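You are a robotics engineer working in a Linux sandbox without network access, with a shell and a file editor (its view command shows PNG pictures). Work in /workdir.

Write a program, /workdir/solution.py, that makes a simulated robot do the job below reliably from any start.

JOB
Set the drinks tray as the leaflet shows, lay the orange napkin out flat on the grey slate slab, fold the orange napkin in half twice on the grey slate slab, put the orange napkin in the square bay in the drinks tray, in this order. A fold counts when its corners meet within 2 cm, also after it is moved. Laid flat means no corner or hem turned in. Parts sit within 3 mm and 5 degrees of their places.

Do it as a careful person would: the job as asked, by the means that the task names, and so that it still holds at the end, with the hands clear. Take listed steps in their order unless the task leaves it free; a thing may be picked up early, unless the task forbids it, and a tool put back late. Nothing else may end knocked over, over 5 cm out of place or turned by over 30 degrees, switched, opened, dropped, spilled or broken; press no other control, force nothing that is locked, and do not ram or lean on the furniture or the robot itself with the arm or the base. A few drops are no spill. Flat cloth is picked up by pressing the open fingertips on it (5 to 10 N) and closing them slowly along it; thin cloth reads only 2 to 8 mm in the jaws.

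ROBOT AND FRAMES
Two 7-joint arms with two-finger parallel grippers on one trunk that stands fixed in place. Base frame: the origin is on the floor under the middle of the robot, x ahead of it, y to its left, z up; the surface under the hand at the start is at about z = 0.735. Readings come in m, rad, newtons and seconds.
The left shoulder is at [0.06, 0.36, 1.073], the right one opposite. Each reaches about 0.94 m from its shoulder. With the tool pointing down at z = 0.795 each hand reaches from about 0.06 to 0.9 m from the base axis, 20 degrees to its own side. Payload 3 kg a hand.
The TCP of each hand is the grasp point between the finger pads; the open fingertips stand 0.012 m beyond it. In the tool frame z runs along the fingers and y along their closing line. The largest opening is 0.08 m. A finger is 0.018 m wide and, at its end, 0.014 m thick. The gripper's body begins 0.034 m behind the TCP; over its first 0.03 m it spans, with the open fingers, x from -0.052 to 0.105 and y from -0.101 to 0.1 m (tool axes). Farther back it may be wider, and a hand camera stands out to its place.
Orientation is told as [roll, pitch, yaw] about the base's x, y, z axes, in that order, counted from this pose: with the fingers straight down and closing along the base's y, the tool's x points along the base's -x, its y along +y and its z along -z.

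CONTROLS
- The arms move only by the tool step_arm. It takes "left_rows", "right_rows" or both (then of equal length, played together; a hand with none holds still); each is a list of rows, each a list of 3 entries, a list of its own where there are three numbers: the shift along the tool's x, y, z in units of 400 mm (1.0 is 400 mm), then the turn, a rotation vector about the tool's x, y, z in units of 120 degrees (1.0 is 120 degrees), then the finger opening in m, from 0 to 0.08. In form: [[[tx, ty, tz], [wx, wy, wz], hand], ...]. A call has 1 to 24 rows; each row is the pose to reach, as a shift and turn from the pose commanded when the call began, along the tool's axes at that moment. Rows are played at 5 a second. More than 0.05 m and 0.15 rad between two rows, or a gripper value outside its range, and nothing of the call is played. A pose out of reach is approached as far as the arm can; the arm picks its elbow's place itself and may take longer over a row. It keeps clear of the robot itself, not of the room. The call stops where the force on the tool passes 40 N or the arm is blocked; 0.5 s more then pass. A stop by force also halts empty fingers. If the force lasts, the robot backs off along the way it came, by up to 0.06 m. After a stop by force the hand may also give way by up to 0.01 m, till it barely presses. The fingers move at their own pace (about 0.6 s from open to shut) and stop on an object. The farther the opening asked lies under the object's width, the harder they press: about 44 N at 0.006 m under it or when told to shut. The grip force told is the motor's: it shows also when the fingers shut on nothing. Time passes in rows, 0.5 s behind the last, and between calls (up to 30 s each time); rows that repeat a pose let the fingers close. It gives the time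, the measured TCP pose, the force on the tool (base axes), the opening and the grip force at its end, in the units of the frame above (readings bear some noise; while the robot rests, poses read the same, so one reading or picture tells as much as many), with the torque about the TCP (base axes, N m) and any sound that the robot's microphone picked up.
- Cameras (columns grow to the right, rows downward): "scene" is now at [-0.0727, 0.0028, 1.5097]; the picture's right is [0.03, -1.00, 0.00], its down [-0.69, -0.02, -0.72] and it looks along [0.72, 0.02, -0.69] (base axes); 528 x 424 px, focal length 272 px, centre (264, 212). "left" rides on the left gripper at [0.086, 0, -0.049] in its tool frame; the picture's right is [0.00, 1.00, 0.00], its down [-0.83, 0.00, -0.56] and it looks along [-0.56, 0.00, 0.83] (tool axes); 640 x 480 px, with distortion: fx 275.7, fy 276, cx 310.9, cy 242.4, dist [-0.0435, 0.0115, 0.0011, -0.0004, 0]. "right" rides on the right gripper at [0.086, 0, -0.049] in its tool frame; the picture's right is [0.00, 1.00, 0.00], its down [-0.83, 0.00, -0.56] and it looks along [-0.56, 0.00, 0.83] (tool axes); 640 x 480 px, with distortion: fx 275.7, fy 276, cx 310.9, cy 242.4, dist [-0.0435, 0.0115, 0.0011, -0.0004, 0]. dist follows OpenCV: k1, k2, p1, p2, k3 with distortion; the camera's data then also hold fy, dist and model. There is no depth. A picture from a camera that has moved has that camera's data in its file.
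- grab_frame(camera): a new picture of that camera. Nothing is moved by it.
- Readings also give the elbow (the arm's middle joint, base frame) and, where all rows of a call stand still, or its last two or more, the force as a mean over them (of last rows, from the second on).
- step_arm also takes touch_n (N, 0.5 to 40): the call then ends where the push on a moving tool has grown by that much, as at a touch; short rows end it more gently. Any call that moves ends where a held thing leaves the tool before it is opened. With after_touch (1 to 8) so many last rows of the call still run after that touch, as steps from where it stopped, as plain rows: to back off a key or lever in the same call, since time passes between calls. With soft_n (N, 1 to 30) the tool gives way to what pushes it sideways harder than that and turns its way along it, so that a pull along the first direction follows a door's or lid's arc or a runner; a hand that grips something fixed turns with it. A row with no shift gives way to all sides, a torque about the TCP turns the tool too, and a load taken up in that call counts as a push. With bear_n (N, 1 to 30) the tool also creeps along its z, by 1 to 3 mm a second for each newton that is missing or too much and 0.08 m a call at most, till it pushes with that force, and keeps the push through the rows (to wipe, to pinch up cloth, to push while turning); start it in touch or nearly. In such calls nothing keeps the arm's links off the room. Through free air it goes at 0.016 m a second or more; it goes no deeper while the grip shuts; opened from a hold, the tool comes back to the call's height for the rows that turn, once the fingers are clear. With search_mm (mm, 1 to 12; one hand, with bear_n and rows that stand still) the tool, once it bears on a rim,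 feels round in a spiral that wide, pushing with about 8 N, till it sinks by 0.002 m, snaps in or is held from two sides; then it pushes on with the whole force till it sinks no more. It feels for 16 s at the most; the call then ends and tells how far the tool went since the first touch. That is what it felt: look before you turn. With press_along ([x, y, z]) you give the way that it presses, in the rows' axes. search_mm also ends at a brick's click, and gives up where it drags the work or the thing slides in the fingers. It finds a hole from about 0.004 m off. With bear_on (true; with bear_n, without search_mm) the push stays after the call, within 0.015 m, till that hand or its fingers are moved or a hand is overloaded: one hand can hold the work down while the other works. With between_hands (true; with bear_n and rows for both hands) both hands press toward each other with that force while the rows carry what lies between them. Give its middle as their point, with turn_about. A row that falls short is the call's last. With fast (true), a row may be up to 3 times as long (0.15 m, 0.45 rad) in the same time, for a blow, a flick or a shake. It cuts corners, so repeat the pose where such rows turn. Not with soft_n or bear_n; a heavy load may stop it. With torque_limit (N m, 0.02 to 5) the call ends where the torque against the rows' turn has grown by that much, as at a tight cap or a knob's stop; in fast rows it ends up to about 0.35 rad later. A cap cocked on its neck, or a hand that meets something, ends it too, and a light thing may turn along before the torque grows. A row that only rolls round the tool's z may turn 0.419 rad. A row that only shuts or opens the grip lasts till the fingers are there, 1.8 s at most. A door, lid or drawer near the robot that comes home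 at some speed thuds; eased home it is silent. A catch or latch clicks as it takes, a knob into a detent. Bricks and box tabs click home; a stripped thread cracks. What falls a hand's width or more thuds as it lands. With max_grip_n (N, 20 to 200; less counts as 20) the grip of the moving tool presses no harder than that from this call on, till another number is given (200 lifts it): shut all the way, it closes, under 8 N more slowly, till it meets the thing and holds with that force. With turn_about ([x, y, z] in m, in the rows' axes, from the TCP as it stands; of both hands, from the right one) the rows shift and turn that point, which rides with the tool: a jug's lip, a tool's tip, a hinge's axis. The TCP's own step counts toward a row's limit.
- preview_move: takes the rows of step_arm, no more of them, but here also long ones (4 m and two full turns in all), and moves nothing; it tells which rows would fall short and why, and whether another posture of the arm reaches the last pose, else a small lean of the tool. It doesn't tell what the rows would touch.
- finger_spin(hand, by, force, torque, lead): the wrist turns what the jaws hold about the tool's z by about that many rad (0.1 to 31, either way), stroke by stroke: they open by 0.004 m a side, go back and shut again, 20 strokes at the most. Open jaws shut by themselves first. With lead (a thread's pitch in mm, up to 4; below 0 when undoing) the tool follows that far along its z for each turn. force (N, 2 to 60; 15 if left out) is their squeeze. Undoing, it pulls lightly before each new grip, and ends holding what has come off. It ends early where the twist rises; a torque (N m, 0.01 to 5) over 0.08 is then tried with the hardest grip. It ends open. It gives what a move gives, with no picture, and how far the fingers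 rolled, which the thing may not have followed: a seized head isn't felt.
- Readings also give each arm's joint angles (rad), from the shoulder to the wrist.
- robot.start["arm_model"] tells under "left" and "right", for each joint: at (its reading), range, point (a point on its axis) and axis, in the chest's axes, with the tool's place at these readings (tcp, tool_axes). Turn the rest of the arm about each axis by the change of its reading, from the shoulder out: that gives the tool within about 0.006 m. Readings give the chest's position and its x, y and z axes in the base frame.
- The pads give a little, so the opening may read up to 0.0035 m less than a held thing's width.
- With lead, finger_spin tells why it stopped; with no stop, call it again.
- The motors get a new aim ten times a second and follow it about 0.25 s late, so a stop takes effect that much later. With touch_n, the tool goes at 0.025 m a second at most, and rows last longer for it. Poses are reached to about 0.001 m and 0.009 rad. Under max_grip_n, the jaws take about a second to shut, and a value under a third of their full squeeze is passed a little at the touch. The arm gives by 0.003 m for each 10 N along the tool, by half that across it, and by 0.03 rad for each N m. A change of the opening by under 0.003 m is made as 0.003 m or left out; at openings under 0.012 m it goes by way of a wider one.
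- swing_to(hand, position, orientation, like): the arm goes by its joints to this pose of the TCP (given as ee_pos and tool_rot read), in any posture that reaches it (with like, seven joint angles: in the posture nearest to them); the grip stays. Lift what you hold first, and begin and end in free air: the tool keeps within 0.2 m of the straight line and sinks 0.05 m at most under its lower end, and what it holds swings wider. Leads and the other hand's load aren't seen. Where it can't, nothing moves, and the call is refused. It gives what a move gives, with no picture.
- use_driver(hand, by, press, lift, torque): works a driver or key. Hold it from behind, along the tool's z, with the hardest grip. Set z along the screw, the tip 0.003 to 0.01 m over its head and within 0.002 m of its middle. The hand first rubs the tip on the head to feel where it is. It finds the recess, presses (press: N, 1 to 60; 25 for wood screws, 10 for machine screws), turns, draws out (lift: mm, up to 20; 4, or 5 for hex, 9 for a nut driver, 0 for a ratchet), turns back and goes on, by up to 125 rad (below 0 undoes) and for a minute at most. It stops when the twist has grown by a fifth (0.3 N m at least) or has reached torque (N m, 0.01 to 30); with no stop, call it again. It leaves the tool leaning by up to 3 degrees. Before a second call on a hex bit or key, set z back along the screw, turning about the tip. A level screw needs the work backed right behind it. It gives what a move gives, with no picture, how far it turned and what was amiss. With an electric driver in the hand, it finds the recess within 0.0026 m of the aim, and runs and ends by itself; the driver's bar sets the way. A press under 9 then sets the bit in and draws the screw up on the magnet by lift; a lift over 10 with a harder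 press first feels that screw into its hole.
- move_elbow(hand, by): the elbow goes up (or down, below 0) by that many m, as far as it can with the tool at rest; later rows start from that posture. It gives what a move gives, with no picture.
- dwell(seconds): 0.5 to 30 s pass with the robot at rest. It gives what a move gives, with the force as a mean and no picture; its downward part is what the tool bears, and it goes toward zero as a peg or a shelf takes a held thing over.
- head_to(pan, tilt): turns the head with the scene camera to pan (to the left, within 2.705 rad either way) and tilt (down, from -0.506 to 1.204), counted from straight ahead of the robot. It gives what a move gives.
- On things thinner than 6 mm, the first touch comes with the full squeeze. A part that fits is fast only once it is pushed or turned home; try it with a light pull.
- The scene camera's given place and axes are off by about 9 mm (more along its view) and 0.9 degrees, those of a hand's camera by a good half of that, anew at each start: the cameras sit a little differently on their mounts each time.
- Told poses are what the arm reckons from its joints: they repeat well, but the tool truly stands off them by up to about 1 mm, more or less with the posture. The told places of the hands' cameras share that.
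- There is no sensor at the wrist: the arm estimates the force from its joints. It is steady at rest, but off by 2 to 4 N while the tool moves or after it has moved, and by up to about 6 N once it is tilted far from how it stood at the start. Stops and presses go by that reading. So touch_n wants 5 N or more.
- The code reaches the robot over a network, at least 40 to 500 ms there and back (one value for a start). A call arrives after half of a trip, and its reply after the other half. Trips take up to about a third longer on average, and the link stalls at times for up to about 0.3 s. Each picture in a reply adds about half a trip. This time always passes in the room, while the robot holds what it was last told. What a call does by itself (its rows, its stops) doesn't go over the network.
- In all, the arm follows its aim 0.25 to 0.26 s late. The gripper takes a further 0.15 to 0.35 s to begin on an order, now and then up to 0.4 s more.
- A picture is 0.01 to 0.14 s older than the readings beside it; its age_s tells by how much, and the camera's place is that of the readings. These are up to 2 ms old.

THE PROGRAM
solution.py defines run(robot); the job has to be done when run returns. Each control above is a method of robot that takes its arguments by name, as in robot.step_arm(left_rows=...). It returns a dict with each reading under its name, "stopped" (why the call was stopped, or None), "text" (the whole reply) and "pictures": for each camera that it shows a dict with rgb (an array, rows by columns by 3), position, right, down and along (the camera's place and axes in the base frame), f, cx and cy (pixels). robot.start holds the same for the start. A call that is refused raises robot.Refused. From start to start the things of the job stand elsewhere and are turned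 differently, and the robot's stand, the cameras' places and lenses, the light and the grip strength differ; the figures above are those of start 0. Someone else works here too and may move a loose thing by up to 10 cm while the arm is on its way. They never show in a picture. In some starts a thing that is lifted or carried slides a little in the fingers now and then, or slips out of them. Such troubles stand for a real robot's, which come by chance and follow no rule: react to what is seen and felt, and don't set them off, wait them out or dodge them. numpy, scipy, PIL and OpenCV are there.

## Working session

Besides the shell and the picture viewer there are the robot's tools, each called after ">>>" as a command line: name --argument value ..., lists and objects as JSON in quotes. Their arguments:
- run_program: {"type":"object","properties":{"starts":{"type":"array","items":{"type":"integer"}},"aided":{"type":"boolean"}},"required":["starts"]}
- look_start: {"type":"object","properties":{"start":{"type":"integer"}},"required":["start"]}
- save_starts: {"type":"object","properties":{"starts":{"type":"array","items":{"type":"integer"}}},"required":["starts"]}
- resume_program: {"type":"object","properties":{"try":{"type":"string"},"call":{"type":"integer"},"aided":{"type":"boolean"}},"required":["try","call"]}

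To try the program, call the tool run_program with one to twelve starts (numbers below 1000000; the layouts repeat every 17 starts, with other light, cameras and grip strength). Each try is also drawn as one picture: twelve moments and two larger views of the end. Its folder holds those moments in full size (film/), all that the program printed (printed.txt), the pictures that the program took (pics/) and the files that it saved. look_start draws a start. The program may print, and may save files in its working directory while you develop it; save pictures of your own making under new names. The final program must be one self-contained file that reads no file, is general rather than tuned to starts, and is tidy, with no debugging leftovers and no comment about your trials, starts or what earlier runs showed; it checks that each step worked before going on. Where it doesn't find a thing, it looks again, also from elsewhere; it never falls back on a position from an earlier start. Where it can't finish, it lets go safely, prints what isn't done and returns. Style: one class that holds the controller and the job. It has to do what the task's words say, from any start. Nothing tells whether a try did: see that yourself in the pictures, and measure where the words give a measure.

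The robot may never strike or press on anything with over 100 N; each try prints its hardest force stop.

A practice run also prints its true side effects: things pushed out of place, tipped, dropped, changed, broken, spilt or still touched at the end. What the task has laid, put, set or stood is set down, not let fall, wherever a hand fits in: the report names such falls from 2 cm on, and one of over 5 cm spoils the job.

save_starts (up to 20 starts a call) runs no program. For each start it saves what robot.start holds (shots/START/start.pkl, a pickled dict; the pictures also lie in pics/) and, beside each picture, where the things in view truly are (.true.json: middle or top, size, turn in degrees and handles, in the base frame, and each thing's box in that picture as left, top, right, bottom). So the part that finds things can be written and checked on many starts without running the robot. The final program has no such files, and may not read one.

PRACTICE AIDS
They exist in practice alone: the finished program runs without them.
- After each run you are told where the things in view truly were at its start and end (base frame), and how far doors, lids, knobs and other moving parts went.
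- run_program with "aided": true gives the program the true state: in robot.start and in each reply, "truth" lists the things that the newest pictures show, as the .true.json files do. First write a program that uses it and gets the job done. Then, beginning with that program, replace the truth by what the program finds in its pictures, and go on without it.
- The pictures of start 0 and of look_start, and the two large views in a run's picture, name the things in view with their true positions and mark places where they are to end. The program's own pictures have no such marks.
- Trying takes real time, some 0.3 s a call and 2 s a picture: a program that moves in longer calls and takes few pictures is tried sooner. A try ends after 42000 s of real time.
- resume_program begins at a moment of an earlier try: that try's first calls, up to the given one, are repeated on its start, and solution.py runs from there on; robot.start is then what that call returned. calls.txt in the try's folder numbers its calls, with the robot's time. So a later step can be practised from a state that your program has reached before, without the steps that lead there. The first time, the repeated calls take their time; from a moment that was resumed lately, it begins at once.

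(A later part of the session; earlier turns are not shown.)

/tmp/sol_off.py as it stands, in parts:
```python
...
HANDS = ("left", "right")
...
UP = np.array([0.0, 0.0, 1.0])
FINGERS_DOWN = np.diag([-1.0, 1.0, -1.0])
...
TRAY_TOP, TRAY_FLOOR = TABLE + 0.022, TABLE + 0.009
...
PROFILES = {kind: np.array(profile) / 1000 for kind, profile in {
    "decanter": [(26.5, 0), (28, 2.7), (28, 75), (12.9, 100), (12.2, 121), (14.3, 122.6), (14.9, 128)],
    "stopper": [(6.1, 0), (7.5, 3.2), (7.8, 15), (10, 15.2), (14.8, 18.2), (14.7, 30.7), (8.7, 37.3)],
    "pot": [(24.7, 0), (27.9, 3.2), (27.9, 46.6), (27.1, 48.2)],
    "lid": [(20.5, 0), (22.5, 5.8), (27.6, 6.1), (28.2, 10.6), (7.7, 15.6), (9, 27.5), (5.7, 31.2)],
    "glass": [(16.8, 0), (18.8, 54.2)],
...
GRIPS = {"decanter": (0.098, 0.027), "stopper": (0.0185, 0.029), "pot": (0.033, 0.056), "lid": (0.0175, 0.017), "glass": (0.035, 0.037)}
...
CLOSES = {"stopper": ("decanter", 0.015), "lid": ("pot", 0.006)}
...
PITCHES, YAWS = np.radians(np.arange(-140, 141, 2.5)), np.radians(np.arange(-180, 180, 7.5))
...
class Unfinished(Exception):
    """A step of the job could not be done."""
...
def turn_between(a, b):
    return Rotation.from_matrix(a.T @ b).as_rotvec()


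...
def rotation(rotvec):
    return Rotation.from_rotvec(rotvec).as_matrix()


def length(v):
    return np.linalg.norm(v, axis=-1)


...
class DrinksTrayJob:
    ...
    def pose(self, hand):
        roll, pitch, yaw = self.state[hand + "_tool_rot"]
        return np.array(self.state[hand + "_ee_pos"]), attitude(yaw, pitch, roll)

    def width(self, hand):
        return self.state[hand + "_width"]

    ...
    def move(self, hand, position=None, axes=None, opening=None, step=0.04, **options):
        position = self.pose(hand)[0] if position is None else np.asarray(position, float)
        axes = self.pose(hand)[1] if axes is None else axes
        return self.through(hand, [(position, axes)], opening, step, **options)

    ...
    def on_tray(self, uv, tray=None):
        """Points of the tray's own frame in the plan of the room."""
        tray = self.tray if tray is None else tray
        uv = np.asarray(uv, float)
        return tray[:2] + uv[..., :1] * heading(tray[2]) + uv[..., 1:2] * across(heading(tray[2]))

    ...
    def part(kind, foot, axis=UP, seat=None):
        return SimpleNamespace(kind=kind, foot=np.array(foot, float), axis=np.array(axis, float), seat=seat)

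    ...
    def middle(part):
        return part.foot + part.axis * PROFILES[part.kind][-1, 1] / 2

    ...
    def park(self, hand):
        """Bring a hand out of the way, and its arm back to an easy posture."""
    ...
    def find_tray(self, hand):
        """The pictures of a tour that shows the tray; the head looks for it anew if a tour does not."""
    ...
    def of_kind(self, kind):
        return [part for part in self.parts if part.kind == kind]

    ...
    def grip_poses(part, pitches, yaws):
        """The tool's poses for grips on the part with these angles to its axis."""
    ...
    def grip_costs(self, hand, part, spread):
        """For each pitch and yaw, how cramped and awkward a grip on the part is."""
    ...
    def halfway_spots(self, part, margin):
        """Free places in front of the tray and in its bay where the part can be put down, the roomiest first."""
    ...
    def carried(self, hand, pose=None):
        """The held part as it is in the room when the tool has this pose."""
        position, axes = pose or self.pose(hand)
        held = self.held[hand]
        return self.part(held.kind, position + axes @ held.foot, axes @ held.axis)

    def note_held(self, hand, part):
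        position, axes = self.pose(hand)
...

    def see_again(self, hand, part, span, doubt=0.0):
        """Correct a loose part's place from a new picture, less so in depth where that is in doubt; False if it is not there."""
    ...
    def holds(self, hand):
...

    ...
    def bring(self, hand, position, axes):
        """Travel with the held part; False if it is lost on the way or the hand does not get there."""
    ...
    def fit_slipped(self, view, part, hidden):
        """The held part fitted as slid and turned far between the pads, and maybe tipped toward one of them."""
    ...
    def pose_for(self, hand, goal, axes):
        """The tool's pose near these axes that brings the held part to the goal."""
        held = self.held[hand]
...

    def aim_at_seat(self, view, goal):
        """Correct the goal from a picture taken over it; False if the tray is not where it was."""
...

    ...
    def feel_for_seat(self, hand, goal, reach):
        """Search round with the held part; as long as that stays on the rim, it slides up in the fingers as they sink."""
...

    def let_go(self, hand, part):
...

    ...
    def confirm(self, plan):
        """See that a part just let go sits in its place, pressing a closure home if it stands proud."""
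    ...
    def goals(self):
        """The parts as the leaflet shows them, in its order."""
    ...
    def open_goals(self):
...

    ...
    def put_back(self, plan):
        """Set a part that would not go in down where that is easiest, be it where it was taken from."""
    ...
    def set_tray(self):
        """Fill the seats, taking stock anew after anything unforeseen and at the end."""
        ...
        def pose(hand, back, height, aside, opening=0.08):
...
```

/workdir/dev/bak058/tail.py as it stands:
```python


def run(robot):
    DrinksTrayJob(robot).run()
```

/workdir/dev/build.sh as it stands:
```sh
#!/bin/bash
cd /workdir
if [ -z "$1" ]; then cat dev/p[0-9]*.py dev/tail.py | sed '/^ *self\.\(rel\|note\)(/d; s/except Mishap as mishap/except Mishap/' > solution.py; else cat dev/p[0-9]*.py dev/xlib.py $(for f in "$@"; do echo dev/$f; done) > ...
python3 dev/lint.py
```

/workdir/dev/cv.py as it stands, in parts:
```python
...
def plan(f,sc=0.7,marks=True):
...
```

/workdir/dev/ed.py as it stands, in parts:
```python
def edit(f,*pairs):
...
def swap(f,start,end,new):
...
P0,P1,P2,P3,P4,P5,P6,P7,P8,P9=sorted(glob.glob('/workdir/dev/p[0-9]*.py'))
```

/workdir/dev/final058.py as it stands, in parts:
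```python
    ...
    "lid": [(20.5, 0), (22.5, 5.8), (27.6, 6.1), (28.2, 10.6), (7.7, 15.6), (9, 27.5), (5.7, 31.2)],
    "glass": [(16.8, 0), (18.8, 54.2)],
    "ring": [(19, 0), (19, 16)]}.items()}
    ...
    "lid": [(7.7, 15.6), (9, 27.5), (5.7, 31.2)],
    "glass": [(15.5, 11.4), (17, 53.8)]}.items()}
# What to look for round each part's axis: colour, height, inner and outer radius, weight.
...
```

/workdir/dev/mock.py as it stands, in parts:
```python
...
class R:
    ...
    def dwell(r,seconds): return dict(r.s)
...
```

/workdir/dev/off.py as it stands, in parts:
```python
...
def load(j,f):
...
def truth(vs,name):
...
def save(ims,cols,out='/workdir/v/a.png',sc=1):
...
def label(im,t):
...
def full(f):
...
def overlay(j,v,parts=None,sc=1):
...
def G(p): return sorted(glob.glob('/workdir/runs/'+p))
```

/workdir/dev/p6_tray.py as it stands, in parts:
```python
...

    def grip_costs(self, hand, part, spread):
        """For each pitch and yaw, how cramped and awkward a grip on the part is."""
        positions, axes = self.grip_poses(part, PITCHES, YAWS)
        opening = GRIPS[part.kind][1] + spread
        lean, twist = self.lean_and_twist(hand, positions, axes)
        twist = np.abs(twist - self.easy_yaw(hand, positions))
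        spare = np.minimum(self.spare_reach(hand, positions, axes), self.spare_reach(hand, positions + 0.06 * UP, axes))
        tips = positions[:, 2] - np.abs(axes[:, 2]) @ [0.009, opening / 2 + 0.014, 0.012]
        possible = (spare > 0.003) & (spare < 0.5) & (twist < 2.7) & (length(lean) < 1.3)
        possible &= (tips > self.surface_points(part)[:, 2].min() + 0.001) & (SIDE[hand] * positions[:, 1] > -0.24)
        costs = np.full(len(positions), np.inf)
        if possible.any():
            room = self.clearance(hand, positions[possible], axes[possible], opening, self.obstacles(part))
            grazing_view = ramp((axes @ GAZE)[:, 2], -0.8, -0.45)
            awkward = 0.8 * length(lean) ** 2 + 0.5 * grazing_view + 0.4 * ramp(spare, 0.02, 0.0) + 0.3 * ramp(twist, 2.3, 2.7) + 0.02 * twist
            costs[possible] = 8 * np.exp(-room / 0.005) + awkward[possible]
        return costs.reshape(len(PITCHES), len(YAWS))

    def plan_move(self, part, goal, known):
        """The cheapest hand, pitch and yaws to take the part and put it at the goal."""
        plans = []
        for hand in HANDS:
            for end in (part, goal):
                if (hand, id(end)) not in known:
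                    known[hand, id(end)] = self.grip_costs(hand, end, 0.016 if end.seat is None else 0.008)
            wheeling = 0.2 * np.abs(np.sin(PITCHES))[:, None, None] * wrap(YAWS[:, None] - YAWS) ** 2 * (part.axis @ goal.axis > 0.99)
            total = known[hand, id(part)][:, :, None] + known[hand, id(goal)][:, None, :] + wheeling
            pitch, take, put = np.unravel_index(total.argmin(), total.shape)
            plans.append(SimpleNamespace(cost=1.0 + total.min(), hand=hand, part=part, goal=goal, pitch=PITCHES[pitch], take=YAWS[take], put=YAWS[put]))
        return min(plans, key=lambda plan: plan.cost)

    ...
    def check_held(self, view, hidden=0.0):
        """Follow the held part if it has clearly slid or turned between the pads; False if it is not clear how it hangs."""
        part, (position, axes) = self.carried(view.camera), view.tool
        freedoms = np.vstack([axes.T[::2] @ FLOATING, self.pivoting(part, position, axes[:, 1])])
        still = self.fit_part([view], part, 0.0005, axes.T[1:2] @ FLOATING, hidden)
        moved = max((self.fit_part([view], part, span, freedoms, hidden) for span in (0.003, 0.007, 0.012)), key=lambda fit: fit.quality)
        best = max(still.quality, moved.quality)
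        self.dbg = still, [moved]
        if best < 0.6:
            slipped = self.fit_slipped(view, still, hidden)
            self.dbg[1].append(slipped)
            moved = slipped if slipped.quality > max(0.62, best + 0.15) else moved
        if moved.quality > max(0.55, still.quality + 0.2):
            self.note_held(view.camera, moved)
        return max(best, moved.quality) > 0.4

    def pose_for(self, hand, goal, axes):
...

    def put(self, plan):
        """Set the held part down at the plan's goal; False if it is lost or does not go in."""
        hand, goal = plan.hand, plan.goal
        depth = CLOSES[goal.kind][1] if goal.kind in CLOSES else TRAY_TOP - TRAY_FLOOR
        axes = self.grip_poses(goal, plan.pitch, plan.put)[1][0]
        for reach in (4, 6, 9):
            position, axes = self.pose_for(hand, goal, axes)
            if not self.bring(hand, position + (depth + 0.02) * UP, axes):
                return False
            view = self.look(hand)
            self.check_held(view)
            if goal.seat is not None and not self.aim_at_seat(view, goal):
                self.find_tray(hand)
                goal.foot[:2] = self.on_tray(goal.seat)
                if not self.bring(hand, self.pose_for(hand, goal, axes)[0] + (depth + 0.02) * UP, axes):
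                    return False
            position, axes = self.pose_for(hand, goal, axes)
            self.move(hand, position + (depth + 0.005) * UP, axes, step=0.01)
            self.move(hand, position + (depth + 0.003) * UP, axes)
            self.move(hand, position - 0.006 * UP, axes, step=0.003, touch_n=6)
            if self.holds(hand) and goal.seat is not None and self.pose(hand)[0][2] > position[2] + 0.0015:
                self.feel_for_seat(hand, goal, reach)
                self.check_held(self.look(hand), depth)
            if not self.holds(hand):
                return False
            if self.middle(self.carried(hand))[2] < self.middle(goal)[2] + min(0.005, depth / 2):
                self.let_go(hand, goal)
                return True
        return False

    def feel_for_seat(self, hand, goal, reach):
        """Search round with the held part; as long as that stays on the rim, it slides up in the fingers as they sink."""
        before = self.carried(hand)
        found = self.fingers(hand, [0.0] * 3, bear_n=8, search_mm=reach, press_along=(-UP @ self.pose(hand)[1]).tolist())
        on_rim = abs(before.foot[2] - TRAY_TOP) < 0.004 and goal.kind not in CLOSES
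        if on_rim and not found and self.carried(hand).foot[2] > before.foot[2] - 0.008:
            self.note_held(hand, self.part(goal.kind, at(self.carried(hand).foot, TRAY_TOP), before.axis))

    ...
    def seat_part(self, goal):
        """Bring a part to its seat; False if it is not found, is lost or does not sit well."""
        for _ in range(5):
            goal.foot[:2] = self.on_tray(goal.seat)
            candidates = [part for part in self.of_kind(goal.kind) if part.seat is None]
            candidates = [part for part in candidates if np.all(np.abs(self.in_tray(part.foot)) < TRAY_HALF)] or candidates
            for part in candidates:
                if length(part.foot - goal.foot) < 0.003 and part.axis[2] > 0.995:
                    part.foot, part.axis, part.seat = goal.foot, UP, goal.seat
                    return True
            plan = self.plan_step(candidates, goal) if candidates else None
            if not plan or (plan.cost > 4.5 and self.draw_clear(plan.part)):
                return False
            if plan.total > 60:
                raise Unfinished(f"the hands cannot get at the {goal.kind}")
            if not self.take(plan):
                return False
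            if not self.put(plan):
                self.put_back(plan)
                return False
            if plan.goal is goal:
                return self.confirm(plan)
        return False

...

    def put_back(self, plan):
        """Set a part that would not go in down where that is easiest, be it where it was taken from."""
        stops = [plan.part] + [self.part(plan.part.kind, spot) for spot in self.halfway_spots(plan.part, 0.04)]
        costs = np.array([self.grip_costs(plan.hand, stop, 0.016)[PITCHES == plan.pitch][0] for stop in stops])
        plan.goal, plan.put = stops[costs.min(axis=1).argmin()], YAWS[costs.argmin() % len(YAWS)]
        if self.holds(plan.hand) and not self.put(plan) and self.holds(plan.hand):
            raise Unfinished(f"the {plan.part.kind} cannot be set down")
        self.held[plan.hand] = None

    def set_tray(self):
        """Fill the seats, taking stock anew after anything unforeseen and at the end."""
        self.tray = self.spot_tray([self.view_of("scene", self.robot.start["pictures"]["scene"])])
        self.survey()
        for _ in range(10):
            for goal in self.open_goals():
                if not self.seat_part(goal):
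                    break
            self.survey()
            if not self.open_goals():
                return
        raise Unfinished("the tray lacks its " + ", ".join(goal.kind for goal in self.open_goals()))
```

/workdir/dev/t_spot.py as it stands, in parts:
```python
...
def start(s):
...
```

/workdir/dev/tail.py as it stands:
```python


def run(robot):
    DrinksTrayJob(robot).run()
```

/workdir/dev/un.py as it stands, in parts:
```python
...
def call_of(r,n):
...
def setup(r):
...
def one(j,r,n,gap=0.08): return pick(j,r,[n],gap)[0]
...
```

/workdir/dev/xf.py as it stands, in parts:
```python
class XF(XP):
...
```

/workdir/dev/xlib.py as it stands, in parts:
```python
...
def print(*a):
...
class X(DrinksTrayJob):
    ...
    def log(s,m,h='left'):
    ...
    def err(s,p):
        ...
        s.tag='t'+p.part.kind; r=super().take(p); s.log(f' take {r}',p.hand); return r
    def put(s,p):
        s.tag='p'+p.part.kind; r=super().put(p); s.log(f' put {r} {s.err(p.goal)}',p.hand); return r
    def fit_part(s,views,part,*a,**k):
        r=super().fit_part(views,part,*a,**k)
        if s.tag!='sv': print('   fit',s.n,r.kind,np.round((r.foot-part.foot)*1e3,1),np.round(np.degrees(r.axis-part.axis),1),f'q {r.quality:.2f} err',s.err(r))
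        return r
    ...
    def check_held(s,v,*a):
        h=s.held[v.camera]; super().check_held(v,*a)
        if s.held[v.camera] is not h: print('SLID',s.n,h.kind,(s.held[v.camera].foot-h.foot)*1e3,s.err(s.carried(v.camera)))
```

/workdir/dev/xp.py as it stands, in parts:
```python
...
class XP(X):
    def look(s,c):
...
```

```bash
cd /workdir; cat > /tmp/e1.py <<'EOF'
exec(open('/workdir/dev/ed.py').read())
edit(P0,('"glass": [(16.8, 0), (18.8, 54.2)],','"glass": [(16.5, 0.8), (18.8, 54.8)],'),('"glass": [(15.5, 11.4), (17, 53.8)]}','"glass": [(15.2, 12.2), (17, 54.4)]}'))
edit(P6,('''    def grip_costs(self, hand, part, spread):
        """For each pitch and yaw, how cramped and awkward a grip on the part is."""
        positions, axes = self.grip_poses(part, PITCHES, YAWS)
''','''    def grip_costs(self, hand, part, positions, axes):
        """For each of the tool's poses, how cramped and awkward that grip on the part is."""
'''),('opening = GRIPS[part.kind][1] + spread','opening = GRIPS[part.kind][1] + (0.016 if part.seat is None else 0.008)'),
('''        return costs.reshape(len(PITCHES), len(YAWS))
''','''        return costs
'''),
('known[hand, id(end)] = self.grip_costs(hand, end, 0.016 if end.seat is None else 0.008)','known[hand, id(end)] = self.grip_costs(hand, end, *self.grip_poses(end, PITCHES, YAWS)).reshape(len(PITCHES), -1)'),
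('''        self.dbg = still, [moved]
''',''),('''            self.dbg[1].append(slipped)
''',''),
('''            if not self.put(plan):
                self.put_back(plan)
''','''            if not self.put(plan.hand, plan.goal, self.grip_poses(plan.goal, plan.pitch, plan.put)[1][0]):
                self.put_back(plan.hand, plan.part)
'''),
('for _ in range(10):\n            for goal in self.open_goals','for _ in range(14):\n            for goal in self.open_goals'))
swap(P6,'    def put(self, plan):','    def feel_for_seat(','''    def easiest_put(self, hand, goal):
        """The cost and the tool's axes of the easiest way to bring the held part, as it now hangs, to the goal."""
        position, axes = self.pose_for(hand, goal, self.pose(hand)[1])
        turns = rotation(YAWS[:, None] * goal.axis)
        costs = self.grip_costs(hand, goal, goal.foot + turns @ (position - goal.foot), turns @ axes) + 0.05 * YAWS ** 2
        return costs.min(), turns[costs.argmin()] @ axes

    def hover(self, hand, goal, axes, height):
        """Bring the held part over the goal, anew if it has slid far; gives the tool's axes, or None if it is lost or hangs badly."""
        for _ in range(4):
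            position, axes = self.pose_for(hand, goal, axes)
            if not self.bring(hand, position + height * UP, axes):
                return None
            view = self.look(hand)
            if not self.check_held(view) and goal.seat is not None:
                return None
            needed = self.pose_for(hand, goal, axes)
            if length(needed[0] - position) > 0.015 or length(turn_between(axes, needed[1])) > 0.2:
                cost, axes = self.easiest_put(hand, goal)
                if cost > 6 and goal.seat is not None:
                    return None
            elif goal.seat is None or self.aim_at_seat(view, goal):
                return axes
            else:
                self.find_tray(hand)
                goal.foot[:2] = self.on_tray(goal.seat)
                return axes if self.bring(hand, self.pose_for(hand, goal, axes)[0] + height * UP, axes) else None
        return axes if goal.seat is None else None

    def put(self, hand, goal, axes):
        """Set the held part down at the goal, with the tool near these axes; False if it is lost or does not go in."""
        depth = CLOSES[goal.kind][1] if goal.kind in CLOSES else TRAY_TOP - TRAY_FLOOR
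        loose = goal.seat is None
        for attempt, reach in enumerate((4, 6, 9)):
            axes = self.hover(hand, goal, axes, depth + 0.02)
            if axes is None:
                return False
            position, axes = self.pose_for(hand, goal, axes)
            for height in (0.018,) if loose else (0.005, 0.003):
                self.move(hand, position + (depth + height) * UP, axes, step=0.01)
            self.move(hand, position - (0.015 if loose else 0.006) * UP, axes, step=0.003, touch_n=6)
            if self.holds(hand) and not loose and self.pose(hand)[0][2] > position[2] + 0.0015:
                self.feel_for_seat(hand, goal, reach)
                self.check_held(self.look(hand), depth)
            if not self.holds(hand):
                return False
            if self.middle(self.carried(hand))[2] < self.middle(goal)[2] + min(0.005, depth / 2) or (loose and attempt):
                self.let_go(hand, goal)
                return True
        return False

''')
swap(P6,'    def put_back(self, plan):','    def set_tray(','''    def put_back(self, hand, part):
        """Set a part that would not go in down where that is easiest, be it where it was taken from."""
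        if self.holds(hand):
            stops = [part] + [self.part(part.kind, spot) for spot in self.halfway_spots(part, 0.04)]
            _, axes, stop = min(((*self.easiest_put(hand, stop), stop) for stop in stops), key=lambda way: way[0])
            if not self.put(hand, stop, axes) and self.holds(hand):
                raise Unfinished(f"the {part.kind} cannot be set down")
        self.held[hand] = None

''')
edit('/workdir/dev/xlib.py',("""    def put(s,p):
        s.tag='p'+p.part.kind; r=super().put(p); s.log(f' put {r} {s.err(p.goal)}',p.hand); return r""","""    def put(s,h,g,a):
        s.tag='p'+g.kind; r=super().put(h,g,a); s.log(f' put {r} {s.err(g)}',h); return r
    def easiest_put(s,h,g):
        r=super().easiest_put(h,g); print('EASIEST',s.n,g.kind,g.foot,round(r[0],1),np.degrees(Rotation.from_matrix(r[1]@FINGERS_DOWN).as_euler('xyz')).round()); return r"""),
("h=s.held[v.camera]; super().check_held(v,*a)\n","h=s.held[v.camera]; r=super().check_held(v,*a)\n        if not r: print('UNCLEAR',s.n,h.kind)\n"),
("s.err(s.carried(v.camera)))","s.err(s.carried(v.camera)))\n        return r"))
EOF
cat dev/ed.py | head -20; python3 /tmp/e1.py; grep -n "grip_costs\|\.put(\|put_back\|def put" dev/p[0-9]*.py dev/xp.py dev/xf.py dev/x20.py| cut -c1-150; cat dev/xp.py | head -50; cat dev/x20.py
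```

```text
def edit(f,*pairs):
    s=open(f).read()
    for a,b in pairs:
        assert s.count(a)==1,(f,a,s.count(a)); s=s.replace(a,b)
    open(f,'w').write(s)
def swap(f,start,end,new):
    s=open(f).read(); a=s.index(start); b=s.index(end,a) if end else len(s); open(f,'w').write(s[:a]+new+s[b:])
import glob
P0,P1,P2,P3,P4,P5,P6,P7,P8,P9=sorted(glob.glob('/workdir/dev/p[0-9]*.py'))
dev/p6_tray.py:99:    def grip_costs(self, hand, part, positions, axes):
dev/p6_tray.py:122:                    known[hand, id(end)] = self.grip_costs(hand, end, *self.grip_poses(end, PITCHES, YAWS)).reshape(len(PITCHES), -
dev/p6_tray.py:289:        costs = self.grip_costs(hand, goal, goal.foot + turns @ (position - goal.foot), turns @ axes) + 0.05 * YAWS ** 2
dev/p6_tray.py:314:    def put(self, hand, goal, axes):
dev/p6_tray.py:405:            if not self.put(plan.hand, plan.goal, self.grip_poses(plan.goal, plan.pitch, plan.put)[1][0]):
dev/p6_tray.py:406:                self.put_back(plan.hand, plan.part)
dev/p6_tray.py:431:    def put_back(self, hand, part):
dev/p6_tray.py:436:            if not self.put(hand, stop, axes) and self.holds(hand):
dev/p8_cloth.py:94:    def put_down(self):
import glob,traceback
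class XP(X):
    def look(s,c):
        v=super().look(c)
        if s.slab is not None: s.ntop=s.n; s.tell(s.tag)
        return v
    def tell(s,tag):
        try:
            n=s.nap(); C=s.corners()
            print('SHOT',s.n,tag,s.state['time_s'],'open',n['lies_open'],'top',n['top_z'],np.round((C-[0,0,TABLE])*1e3).astype(int).tolist(),'sides',np.round(length(C-np.roll(C,1,0))*1e3))
        except Exception as e: print('SHOT',s.n,tag,'no truth')
    def mark(s,a,b):
        f=glob.glob(f'{s.ntop:03d}*.pkl')[0]; d=pickle.load(open(f,'rb')); d.setdefault('marks',[]).append((a,b)); pickle.dump(d,open(f,'wb'))
    def survey_napkin(s):
        s.tag='top'; n=super().survey_napkin(); s.tag='mid'
        print(f'NAP {n.share:.2f}',n.whole.astype(int),np.round(length(n.sides)*1e3).astype(int)); return n
    def pinch(s,h,spot,axes,*a):
        if axes is not None: d=axes[:2,1]*s.opening[h]/2; s.mark(spot-d,spot+d)
        try: super().pinch(h,spot,axes,*a)
        finally: s.log('pinch',h)
    def drag(s,a,b,*k): s.mark(a,b); super().drag(a,b,*k)
    def hang(s,*a):
        r=super().hang(*a); print(f'SPAN {r:.3f}'); return r
    ROUNDS=24; ntop=0
    def study(s,cams):
        n=s.ntop; s.tag='study'
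        for c in cams: s.look(c)
        s.tag='mid'; s.ntop=n
    def corner_below(s,*a):
        s.tag='low'
        try: return super().corner_below(*a)
        finally: s.tag='mid'
    def gaps(s,m):
        C=s.corners(); D=length(C[:,None]-C[None]); print('GAPS',m,np.sort(np.round(D[np.triu_indices(4,1)]*1e3).astype(int)))
    def note(s,m):
        if isinstance(m,Exception): print('MISHAP',m,[f.name for f in traceback.extract_tb(m.__traceback__)][1:],s.state['time_s'])
        else: print('NOTE',*m)
    def find_slab(s):
        super().find_slab(); print('INIT',s.slab.ravel(),s.stage,s.state['time_s']); s.keep()
    def prepare(s):
        try: s.set_tray()
        except Unfinished as e: print('TRAY',e); raise
        s.tag='start'; s.find_slab(s.view_from_above(np.array([0.69,s.tray[1]+0.37])))
        print('INIT',s.slab.ravel(),s.stage,s.state['time_s']); s.keep()
    KEEP=('mount','white','tray','parts','leaflet','heap','slab','stage','lanes')
    def keep(s): pickle.dump({k:getattr(s,k) for k in s.KEEP},open('state.pk','wb'))
    @classmethod
    def resume(cls,robot,run):
        st=pickle.load(open(f'/workdir/shots/{int(run.split("start")[1])%17}/start.pkl','rb')); st.pop('pictures'); st.update({k:v for k,v in robot.start.items() if k!='pictures'})
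        st.update(robot.dwell(seconds=0.5))
class XT(XF):
    def survey_napkin(s):
        s.t1=getattr(s,'t1',s.state['time_s'])
        if s.state['time_s']-s.t1>2600: raise Unfinished('time')
        return super().survey_napkin()
    def find_bay(s,h):
        s.tag='findbay'; r=super().find_bay(h); s.tag='mid'; return r
@guarded
def run(robot):
    XT(robot).run(); print('END')
```

```bash
cd /workdir; sed -n 50,80p dev/xp.py; cat dev/smoke.sh; ls dev/x*.py | tr '\n' ' '; python3 - <<'EOF'
exec(open('/workdir/dev/un.py').read())
for r,hand,seq,gap,ns in (('058_start199','right',[(45,.007,0),(48,.004,.6),(52,.003,.8)],.027,[56,62]),('058_start200','left',[(203,.007,0),(206,.004,.6),(209,.003,.8)],.036,[212,218,220,225,231])):
    j=setup(r)
    if hand=='right': part=j.of_kind('decanter')[0]; j.parts.remove(part)
    else:
        part=[p for p in j.parts if abs(p.foot[1]-0.0085)<0.002][0]
        print([(p.kind,p.foot) for p in j.parts]); 
        j.parts=[p for p in j.parts if p.kind in('glass','ring') and p is not part and abs(p.foot[1]+0.1365)>0.002]+j.goals()[:5]
    for n,span,doubt in seq:
        v=one(j,r,n,gap+(0.016 if doubt<0.7 else 0)); j.look=lambda h:v; j.see_again(hand,part,span,doubt)
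    j.note_held(hand,part)
    pickle.dump(dict({k:getattr(j,k) for k in ('mount','white','tray','parts','leaflet','heap','held')},part=part,hand=hand),open(f'/workdir/dev/{r}.pk','wb'))
    print(r,[call_of(r,n) for n in ns])
EOF
```

```text
        st.update(robot.dwell(seconds=0.5))
        s=cls(SimpleNamespace(start=st)); s.robot=robot; s.__dict__.update(pickle.load(open(f'/workdir/runs/{run}/state.pk','rb'))); s.keep()
        s.opening={h:0.0 if s.width(h)<0.012 else min(0.08,s.width(h)) for h in HANDS}; print('INIT'); return s
def guarded(f):
    def run(robot):
        try: f(robot)
        except Exception: print('CRASH',traceback.format_exc()[-700:])
    return run
#!/bin/bash
cd /workdir
H=0 SEE=1 FLAT=1 PATCH='J=DrinksTrayJob; J.check_folded=lambda s,n,w,*k:n; J.slide_out=lambda s,n,l,o:{"right":np.array([.497,.2]),"left":np.array([.497,.46])}; tn=J.turn_napkin; J.turn_napkin=lambda s,n,t,g:n; fc=J.far_corner; J.far_corner=lambda s,h,p:p' timeout 500 python3 dev/mock.py runs/020_start36/243top.pkl | tail -2; grep -A12 CRASH /tmp/mock/log.txt | head -30; grep MISHAP /tmp/mock/log.txt | cut -c1-120 | sed 's/\] .*//' | sort | uniq -c
H=0 SEE=1 PATCH='XF.ROUNDS=3' timeout 500 python3 dev/mock.py runs/020_start36/{235,242,243}top.pkl | tail -1; grep -A12 CRASH /tmp/mock/log.txt | head -30; grep MISHAP /tmp/mock/log.txt | cut -c1-120 | sed 's/\] .*//' | sort | uniq -c
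dev/x1.py dev/x10.py dev/x11.py dev/x12.py dev/x13.py dev/x14.py dev/x14b.py dev/x15.py dev/x16.py dev/x17.py dev/x19.py dev/x2.py dev/x20.py dev/x21.py dev/x22.py dev/x23.py dev/x24.py dev/x3.py dev/x4.py dev/x5.py dev/x6.py dev/x7.py dev/x8.py dev/x9.py dev/xc.py dev/xf.py dev/xlib.py dev/xp.py 058_start199 [44, 49]
[('pot', array([ 0.5574, -0.458 ,  0.735 ])), ('lid', array([ 0.5253, -0.3148,  0.735 ])), ('glass', array([ 0.7223, -0.3563,  0.735 ])), ('glass', array([ 0.6454, -0.2488,  0.735 ])), ('glass', array([ 0.6139, -0.3839,  0.735 ])), ('glass', array([ 0.5379, -0.0161,  0.735 ])), ('glass', array([ 0.6449, -0.1365,  0.735 ])), ('glass', array([0.6151, 0.0085, 0.735 ])), ('decanter', array([ 0.8407, -0.405 ,  0.735 ])), ('stopper', array([ 0.7523, -0.5   ,  0.735 ])), ('ring', array([ 0.7378, -0.4414,  0.735 ]))]
058_start200 [180, 185, 187, 192, 197]
```

```bash
cd /workdir; cat > dev/x25.py <<'EOF'
class XT(XF):
    def keep(s): pass
@guarded
def run(robot):
    import os
    r='058_start'+os.getcwd().split('start')[-1]
    st=pickle.load(open('/workdir/shots/0/start.pkl','rb')); st.pop('pictures'); st.update({k:v for k,v in robot.start.items() if k!='pictures'})
    st.update(robot.dwell(seconds=0.5))
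    s=XT(SimpleNamespace(start=st)); s.robot=robot; d=pickle.load(open(f'/workdir/dev/{r}.pk','rb')); part=d.pop('part'); hand=d.pop('hand'); s.__dict__.update(d)
    s.opening={h:0.0 if s.held[h] else min(0.08,s.width(h)) for h in HANDS}
    goal=s.open_goals()[0]
    if not s.put(hand,goal,s.pose(hand)[1]): s.put_back(hand,part); print('BACK')
    else: print('CONFIRM',s.confirm(SimpleNamespace(hand=hand,goal=goal)))
    s.park(hand); s.tag='end'; s.look('scene')
EOF
dev/build.sh xp.py xf.py x25.py; sed -n 44,46p runs/058_start199/calls.txt | cut -c1-200; rm -rf runs/051_start1{66,67,68,69,70,71,72,73,74,76,77}/pics runs/052_start1{79,80,82,83,84,85,86,87,88,89}/pics; find runs -type f | wc -l; du -sh runs
```

```text
DUPLICATE hover
UNUSED {'run'}
44 92.7 s grab_frame
45 94.0 s step_arm
46 95.1 s step_arm
7298
3.0G	runs
```

>>> resume_program --try "058_start199" --call 43 --aided true

```text
start 199: the program ran to its end; ended at 94 s after 1 calls; force stops 0; side effects: aperitif decanter is still touched; picture: runs/059_start199/film.png
truly, at the start (base frame, m): walnut drinks tray middle [0.757, -0.132, 0.746], turned -91.0 degrees; walnut wine decanter middle [0.906, -0.432, 0.799], turned -146.0 degrees; amber glass stopper middle [0.808, -0.366, 0.754], turned -91.0 degrees; green liqueur glass middle [0.605, -0.034, 0.762], turned -47.0 degrees; green liqueur glass middle [0.536, -0.023, 0.762], turned 109.0 degrees; green liqueur glass middle [0.569, -0.122, 0.762], turned -4.0 degrees; green liqueur glass middle [0.565, -0.214, 0.762], turned 117.0 degrees; green liqueur glass middle [0.606, -0.292, 0.762], turned -87.0 degrees; green liqueur glass middle [0.655, -0.38, 0.762], turned -109.0 degrees; yellow olive pot middle [0.652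, -0.459, 0.759], turned -99.0 degrees; yellow pot lid middle [0.569, -0.412, 0.75], turned -89.0 degrees; orange napkin middle [0.728, 0.174, 0.75], its own corners [[0.736, 0.236, 0.736], [0.811, 0.16, 0.736], [0.711, 0.05, 0.759], [0.628, 0.253, 0.736]], 42% lying open; grey slate slab top [0.72, 0.213, 0.735], turned 0.0 degrees; square bay in the drinks tray top [0.759, -0.037, 0.743], turned -91.0 degrees; wooden stopper ring middle [0.808, -0.366, 0.743], turned -91.0 degrees; green roof middle [0.645, 0.497, 0.759], turned -90.0 degrees
truly, at the end (base frame, m): walnut drinks tray middle [0.755, -0.131, 0.746], turned -91.0 degrees; walnut wine decanter middle [0.824, -0.184, 0.825], turned -143.0 degrees; amber glass stopper middle [0.808, -0.366, 0.754], turned -91.0 degrees; green liqueur glass middle [0.605, -0.034, 0.762], turned -47.0 degrees; green liqueur glass middle [0.536, -0.023, 0.762], turned 109.0 degrees; green liqueur glass middle [0.569, -0.122, 0.762], turned -4.0 degrees; green liqueur glass middle [0.565, -0.214, 0.762], turned 117.0 degrees; green liqueur glass middle [0.606, -0.292, 0.762], turned -87.0 degrees; green liqueur glass middle [0.655, -0.38, 0.762], turned -109.0 degrees; yellow olive pot middle [0.652, -0.459, 0.759], turned -99.0 degrees; yellow pot lid middle [0.569, -0.412, 0.75], turned -89.0 degrees; orange napkin middle [0.728, 0.174, 0.75], its own corners [[0.736, 0.236, 0.736], [0.811, 0.16, 0.736], [0.712, 0.051, 0.759], [0.628, 0.253, 0.736]], 42% lying open; grey slate slab top [0.72, 0.213, 0.735], turned 0.0 degrees; square bay in the drinks tray top [0.757, -0.036, 0.743], turned -91.0 degrees; leaflet middle [1.008, -0.09, 0.868], turned -86.0 degrees; wooden stopper ring middle [0.808, -0.366, 0.743],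 turned -91.0 degrees
```

```bash
cd /workdir; tail -5 runs/059_start199/log.txt | cut -c1-200; sed -i 's/def hover(self, hand, goal, axes, height)/def poise(self, hand, goal, axes, height)/; s/axes = self.hover(hand, goal, axes, depth + 0.02)/axes = self.poise(hand, goal, axes, depth + 0.02)/' dev/p6_tray.py; dev/build.sh xp.py xf.py x25.py
```

```text
  File "solution.py", line 178, in at
    xy = np.asarray(xy, float)[..., :2]
         ~~~~~~~~~~^^^^^^^^^^^
TypeError: float() argument must be a string or a real number, not 'types.SimpleNamespace'

UNUSED {'run'}
```

>>> resume_program --try "058_start199" --call 43 --aided true

```text
start 199: the program ran to its end; ended at 132 s after 13 calls; force stops 0; side effects: none; picture: runs/060_start199/film.png
truly, at the start (base frame, m): walnut drinks tray middle [0.757, -0.132, 0.746], turned -91.0 degrees; walnut wine decanter middle [0.906, -0.432, 0.799], turned -146.0 degrees; amber glass stopper middle [0.808, -0.366, 0.754], turned -91.0 degrees; green liqueur glass middle [0.605, -0.034, 0.762], turned -47.0 degrees; green liqueur glass middle [0.536, -0.023, 0.762], turned 109.0 degrees; green liqueur glass middle [0.569, -0.122, 0.762], turned -4.0 degrees; green liqueur glass middle [0.565, -0.214, 0.762], turned 117.0 degrees; green liqueur glass middle [0.606, -0.292, 0.762], turned -87.0 degrees; green liqueur glass middle [0.655, -0.38, 0.762], turned -109.0 degrees; yellow olive pot middle [0.652, -0.459, 0.759], turned -99.0 degrees; yellow pot lid middle [0.569, -0.412, 0.75], turned -89.0 degrees; orange napkin middle [0.728, 0.174, 0.75], its own corners [[0.736, 0.236, 0.736], [0.811, 0.16, 0.736], [0.711, 0.05, 0.759], [0.628, 0.253, 0.736]], 42% lying open; grey slate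 slab top [0.72, 0.213, 0.735], turned 0.0 degrees; square bay in the drinks tray top [0.759, -0.037, 0.743], turned -91.0 degrees; wooden stopper ring middle [0.808, -0.366, 0.743], turned -91.0 degrees; green roof middle [0.645, 0.497, 0.759], turned -90.0 degrees
truly, at the end (base frame, m): walnut drinks tray middle [0.755, -0.131, 0.746], turned -91.0 degrees; walnut wine decanter middle [0.559, 0.087, 0.799], turned -165.0 degrees; amber glass stopper middle [0.808, -0.366, 0.754], turned -91.0 degrees; green liqueur glass middle [0.605, -0.034, 0.762], turned -47.0 degrees; green liqueur glass middle [0.536, -0.023, 0.762], turned 109.0 degrees; green liqueur glass middle [0.569, -0.122, 0.762], turned -4.0 degrees; green liqueur glass middle [0.565, -0.214, 0.762], turned 117.0 degrees; green liqueur glass middle [0.606, -0.292, 0.762], turned -87.0 degrees; green liqueur glass middle [0.655, -0.38, 0.762], turned -109.0 degrees; yellow olive pot middle [0.652, -0.459, 0.759], turned -99.0 degrees; yellow pot lid middle [0.569, -0.412, 0.75], turned -89.0 degrees; orange napkin middle [0.728, 0.174, 0.75], its own corners [[0.736, 0.236, 0.736], [0.811, 0.16, 0.736], [0.712, 0.051, 0.759], [0.628, 0.253, 0.736]], 42% lying open; grey slate slab top [0.72, 0.213, 0.735], turned 0.0 degrees; square bay in the drinks tray top [0.757, -0.036, 0.743], turned -91.0 degrees; small round cheese middle [0.58, 0.642, 0.756], turned 120.0 degrees; small round cheese middle [0.58, 0.712, 0.756], turned 50.0 degrees
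```

```bash
cd /workdir; cut -c1-220 runs/060_start199/log.txt | head -50
```

```text
   fit 1 decanter [ 0.   0.1 -0. ] [0. 0. 0.] q 0.22 err [-22.7  15.2  15.6]
   fit 1 decanter [ 6.3 -2.6 -2.4] [-2.   0.8 -0. ] q 0.28 err [-18.6  13.4  13.2]
   fit 1 decanter [ 6.9 -2.9 -5.9] [-0.8  0.3 -0. ] q 0.30 err [-16.6  12.6   9.7]
   fit 1 decanter [ 44.6 -18.4  -5.3] [-14.9   6.2  -2.3] q 0.34 err [5.2 3.6 7.7]
   fit 1 decanter [ 0.8 -0.3  0.2] [-0.8  0.3 -0.4] q 0.81 err [-0.6  0.2  0.3]
   fit 1 decanter [ 0.5 -0.2  1.5] [-1.8  0.7 -0.9] q 0.72 err [-1.8 -0.  -1.4]
   fit 1 decanter [-3.3  1.4 -2.7] [ 2.2 -0.9  1.2] q 0.77 err [-0.7  0.3  0. ]
   fit 1 decanter [-0.2  0.1 -2.6] [ 0.4 -0.1  0.2] q 0.63 err [-2.9  1.9  6.1]
   fit 1 decanter [ 0.8 -0.3 -1.2] [-2.   0.8 -1. ] q 0.61 err [-2.2  1.6  6.9]
   fit 1 decanter [ 1.  -0.4  2.1] [-2.4  1.  -1.2] q 0.67 err [-2.3 -0.5 -4.9]
   fit 1 decanter [ 0.6 -0.3  1.6] [-0.5  0.2 -0.2] q 0.62 err [ 3.3 -2.2 -4.3]
   fit 1 decanter [ 0.  -0.  -0.5] [-0.1  0.  -0. ] q 0.64 err [ 3.8 -3.1 -8.4]
   fit 1 decanter [-6.3  2.6 -0.6] [ 3.1 -1.3  1.7] q 0.67 err [ 0.4 -0.9 -4. ]
   fit 1 decanter [ 0.6 -0.2 -2.5] [-0.3  0.1 -0.1] q 0.45 err [-3.8  3.1 13.6]
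   fit 1 decanter [ 2.6 -1.1  1. ] [-2.1  0.9 -0.9] q 0.74 err [ 0.9 -0.5  2.8]
   fit 1 decanter [ 0.1 -0.1 -0.3] [-0.5  0.2 -0.3] q 0.47 err [-6.   3.9 16.3]
   fit 1 decanter [ 5.4 -2.2  2.6] [-2.5  1.  -1. ] q 0.55 err [0.2 0.6 9.8]
   fit 1 decanter [ 0.1 -0.  -1.7] [ 0.1 -0.   0.1] q 0.48 err [-8.4  5.7 21.2]
   fit 1 decanter [ 5.6 -2.3  3.4] [-2.9  1.2 -1. ] q 0.58 err [-2.4 -0.6 -5.1]
   fit 1 decanter [-0.3  0.1  1.5] [-0.2  0.1 -0.1] q 0.39 err [-6.8  4.4 27. ]
   fit 1 decanter [-0.5  0.2 -0.1] [ 1.2 -0.5  0.8] q 0.40 err [-5.6  4.6 29.8]
   fit 1 decanter [ 8.2 -3.4  1.5] [-2.6  1.1 -0.9] q 0.55 err [ 2.9 -2.1 -2.9]
   fit 1 decanter [-0.6  0.3 -0. ] [ 1.5 -0.6  1.1] q 0.39 err [-8.   6.4 34.3]
   fit 1 decanter [-6.1  2.5 -6.4] [ 2.2 -0.9  1.4] q 0.59 err [-4.1  2.5  7.5]
   fit 1 decanter [ 1.1 -0.4  2.7] [-2.2  0.9 -0.9] q 0.42 err [-4.5  3.3 17.6]
   fit 1 decanter [-0.5  0.2 -1.1] [ 0.8 -0.3  0.6] q 0.41 err [-6.   5.5 35. ]
   fit 1 decanter [-0.1  0.  -0.1] [-0.1  0.  -0.1] q 0.30 err [14.5 -0.1 23.5]
   fit 1 decanter [ 4.9 -2.  -0.2] [-1.9  0.8 -0.6] q 0.66 err [-1.   0.3 -0.8]
   fit 1 decanter [-1.2  0.5 -1.3] [ 0.3 -0.1  0.4] q 0.36 err [13.6  5.  21.2]
   fit 1 decanter [-0.9  0.4  0. ] [ 0.6 -0.3  0.1] q 0.46 err [-12.   10.8  -6.3]
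   fit 1 decanter [ 9.3 -3.8  1.2] [-2.7  1.1 -0.7] q 0.45 err [ 0.7 -1.2 -8.6]
   fit 1 decanter [ 0.4 -0.2 -1.4] [ 0.3 -0.1  0.3] q 0.33 err [16.4  3.9 20.6]
   fit 1 decanter [ 6.3 -2.6  3.1] [-2.   0.8 -1.9] q 0.30 err [17.   3.1 26.3]
   fit 1 decanter [ 3.9 -1.6  2.6] [-2.4  1.  -2.7] q 0.29 err [15.2 -0.4 22.7]
   fit 1 decanter [ 5.3 -2.2  2.3] [-2.4  1.  -0.8] q 0.36 err [-6.4  3.3 16.9]
   fit 1 decanter [-1.7  0.7 -1.8] [ 0.7 -0.3  0.2] q 0.40 err [-12.9  11.1  -6.3]
   fit 1 decanter [-0.7  0.3 -0.7] [-0.1  0.  -0.1] q 0.31 err [14.6 -0.1 23.6]
   fit 1 decanter [-3.2  1.3 -1.4] [ 1.9 -0.8  0.4] q 0.41 err [-12.9  11.1  -6.1]
   fit 1 decanter [ 7.4 -3.   2.9] [-3.6  1.5 -1.3] q 0.37 err [-4.4  3.2 18.3]
   fit 1 decanter [-0.3  0.1  1.7] [ 0.6 -0.2  0.3] q 0.34 err [ 7.1  2.9 15.8]
   fit 1 decanter [ 4.5 -1.8  2.4] [-2.9  1.2 -0.3] q 0.47 err [-11.9  10.7  -6.3]
   fit 1 decanter [-4.4  1.8 -4.8] [ 0.6 -0.2  0.4] q 0.62 err [-0.1  0.2 -0.2]
   fit 1 decanter [-5.5  2.3  1.7] [ 2.7 -1.1  0.5] q 0.45 err [-13.7  11.4  -9.3]
   fit 1 decanter [ 4.7 -1.9  4.3] [-1.9  0.8 -0.5] q 0.53 err [-3.8 -0.1 -6.4]
SLID 1 decanter [47.3209 10.9913 26.5464] [-1.   0.2 -0.4]
EASIEST 1 decanter [ 0.8012 -0.1683  0.744 ] 0.1 [ -5.  -6. 142.]
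   fit 2 decanter [-0.1 -0.2 -0. ] [-0.  0.  0.] q 0.22 err [17.6 -9.3 -4.1]
   fit 2 decanter [ 6.8 -5.7  3.5] [-2.9  2.3 -0.1] q 0.30 err [ 21.3 -12.3  -0.7]
   fit 2 decanter [ 7.1 -5.9  3.1] [-4.9  3.8 -0.4] q 0.33 err [ 19.3 -10.7  -1.4]
   fit 2 decanter [ 7.3 -5.9  1.7] [-6.9  5.4 -0.7] q 0.30 err [17.4 -9.  -3.1]
```

```bash
cd /workdir; grep -v "^   fit" runs/060_start199/log.txt | cut -c1-220 | head -30; grep -n "poise" dev/p6_tray.py
```

```text
SLID 1 decanter [47.3209 10.9913 26.5464] [-1.   0.2 -0.4]
EASIEST 1 decanter [ 0.8012 -0.1683  0.744 ] 0.1 [ -5.  -6. 142.]
UNCLEAR 2 decanter
 put False [ 17.2  -9.3 -36. ] 103.6 35.2 [0.8045, -0.1705, 0.9095] [-0.087, -0.108, 2.487] [0.1, -0.2, -3.8] 0.0265 44.5  []
EASIEST 2 decanter [ 0.9057 -0.4312  0.735 ] inf [ -5.  -6. -38.]
EASIEST 2 decanter [0.59   0.0586 0.735 ] 0.1 [ -5.  -6. 127.]
EASIEST 2 decanter [ 0.71   -0.0014  0.744 ] 0.1 [ -5.  -6. 127.]
EASIEST 2 decanter [ 0.71   -0.0814  0.744 ] 0.1 [ -5.  -6. 127.]
UNCLEAR 3 decanter
  !right [ 0.3 -0.2 16.7] 123.7 72.7 [0.5926, 0.0553, 0.8703] [-0.079, -0.113, 2.222] [0.4, 0.5, -3.3] 0.0265 44.9 stopped in row 13 (right hand): the force on the tool changed by as mu []
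 put True [ 31.  -28.4  -0. ] 126.4 75.8 [0.5923, 0.055, 0.9102] [-0.086, -0.108, 2.223] [0.4, 0.1, -0.4] 0.0355 0.1  []
BACK
292:    def poise(self, hand, goal, axes, height):
319:            axes = self.poise(hand, goal, axes, depth + 0.02)
```

```bash
cd /workdir; python3 - <<'EOF'
exec(open('/workdir/dev/off.py').read())
ims=[]
for f in G('060_start199/00[123]*.pkl'):
    j,v=full(f); T=truth([v],'decanter')[0]; print(f[-16:],T,v.tool[0]); c=j.carried('right'); print(c.foot,c.axis,j.held['right'])
    s=j.fit_slipped(v,c,0.0); print(s.quality,s.foot,s.axis,1e3*(j.middle(s)-T['centre']))
    ims.append(label(overlay(j,v,[s])[40:460,130:520],f[-16:]))
save(ims,3)
EOF
```

```text
001pdecanter.pkl {'name': 'walnut wine decanter', 'centre': [0.824, -0.184, 0.825], 'size': [0.056, 0.056, 0.128], 'yaw': -143.0, 'tilt': 25, 'foot_top_z': [0.752, 0.898]} [ 0.8009 -0.1681  0.8888]
[ 0.8012 -0.169   0.7766] [0.0019 0.0014 1.    ] namespace(kind='decanter', foot=array([-0.0363,  0.0003,  0.1061]), axis=array([ 0.3299,  0.0018, -0.944 ]), seat=None)
0.7872340425531915 [ 0.8464 -0.1995  0.7671] [-0.3679  0.2463  0.8966] [-1.1177  0.2352 -0.5353]
002pdecanter.pkl {'name': 'walnut wine decanter', 'centre': [0.784, -0.159, 0.844], 'size': [0.056, 0.056, 0.128], 'yaw': -147.0, 'tilt': 22, 'foot_top_z': [0.77, 0.918]} [ 0.8045 -0.1705  0.9095]
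[ 0.802  -0.1682  0.7759] [-0.004  0.001  1.   ] namespace(kind='decanter', foot=array([0.011 , 0.0112, 0.1327]), axis=array([-0.1116, -0.0847, -0.9901]), seat=None)
0.5521739130434783 [ 0.7644 -0.1523  0.7906] [ 0.3577 -0.1699  0.9182] [ 3.2643 -4.2234  5.3583]
003pdecanter.pkl {'name': 'walnut wine decanter', 'centre': [0.578, 0.073, 0.835], 'size': [0.056, 0.056, 0.128], 'yaw': -163.0, 'tilt': 20, 'foot_top_z': [0.762, 0.908]} [0.5939 0.0567 0.9016]
[0.5914 0.0599 0.7681] [ 0.0018 -0.0001  1.    ] namespace(kind='decanter', foot=array([0.011 , 0.0112, 0.1327]), axis=array([-0.1116, -0.0847, -0.9901]), seat=None)
0.5043103448275862 [0.5591 0.0849 0.7806] [ 0.3011 -0.2492  0.9205] [ 0.3837 -4.0333  4.5512]
```

View /workdir/v/a.png

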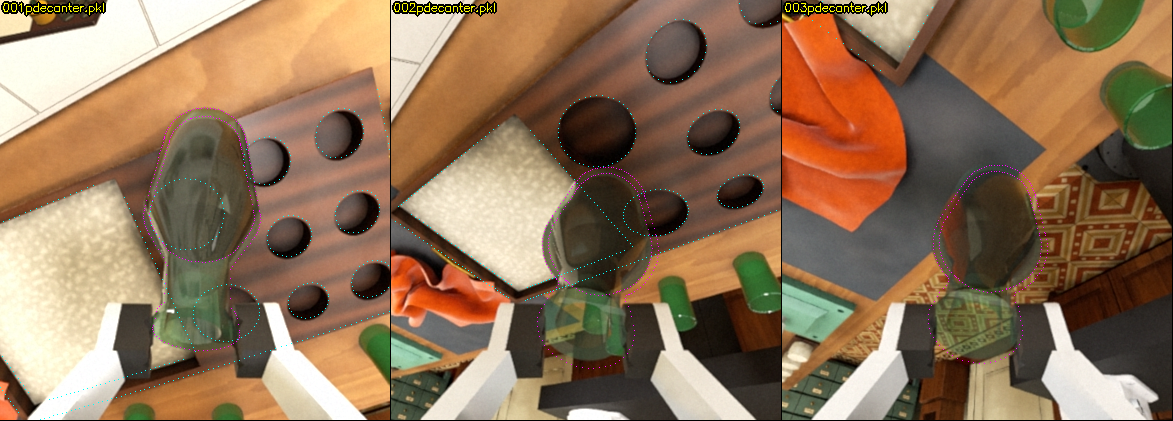

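```bash
cd /workdir; cat > /tmp/e1.py <<'EOF'
exec(open('/workdir/dev/ed.py').read())
edit(P6,('''            moved = slipped if slipped.quality > max(0.62, best + 0.15) else moved
        if moved.quality > max(0.55, still.quality + 0.2):
            self.note_held(view.camera, moved)
        return max(best, moved.quality) > 0.4
''','''            if slipped.quality > max(0.48, best + 0.15):
                self.note_held(view.camera, slipped)
                return True
        if moved.quality > max(0.55, still.quality + 0.2):
            self.note_held(view.camera, moved)
        return best > 0.4
'''),
('''        loose = goal.seat is None
''','''        may_slide = PROFILES[goal.kind][-1, 1] - GRIPS[goal.kind][0]
        loose = goal.seat is None
'''),
('self.poise(hand, goal, axes, depth + 0.02)','self.poise(hand, goal, axes, depth + max(0.02, may_slide + 0.002))'),
('''        """Set a part that would not go in down where that is easiest, be it where it was taken from."""''','''        """Set a part that would not go in down where that is easiest, by choice in the bay, whose walls hold it."""'''),
('''            _, axes, stop = min(((*self.easiest_put(hand, stop), stop) for stop in stops), key=lambda way: way[0])
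''','''            ways = [(*self.easiest_put(hand, stop), stop) for stop in stops]
            _, axes, stop = min(ways, key=lambda way: way[0] + (way[2].foot[2] < TRAY_FLOOR))
'''))
edit('/workdir/dev/xlib.py',("if s.tag!='sv': print('   fit'","if s.tag!='sv' and a[:1]!=(0.002,): print('   fit'"))
EOF
python3 /tmp/e1.py; dev/build.sh xp.py xf.py x25.py; sed -n 38,45p runs/058_start199/calls.txt | tr '\n' ';'
```

```text
UNUSED {'run'}
38 84.2 s grab_frame;39 85.1 s step_arm;40 86.8 s step_arm;41 86.9 s grab_frame;42 89.9 s step_arm;43 92.6 s step_arm;44 92.7 s grab_frame;45 94.0 s step_arm;
```

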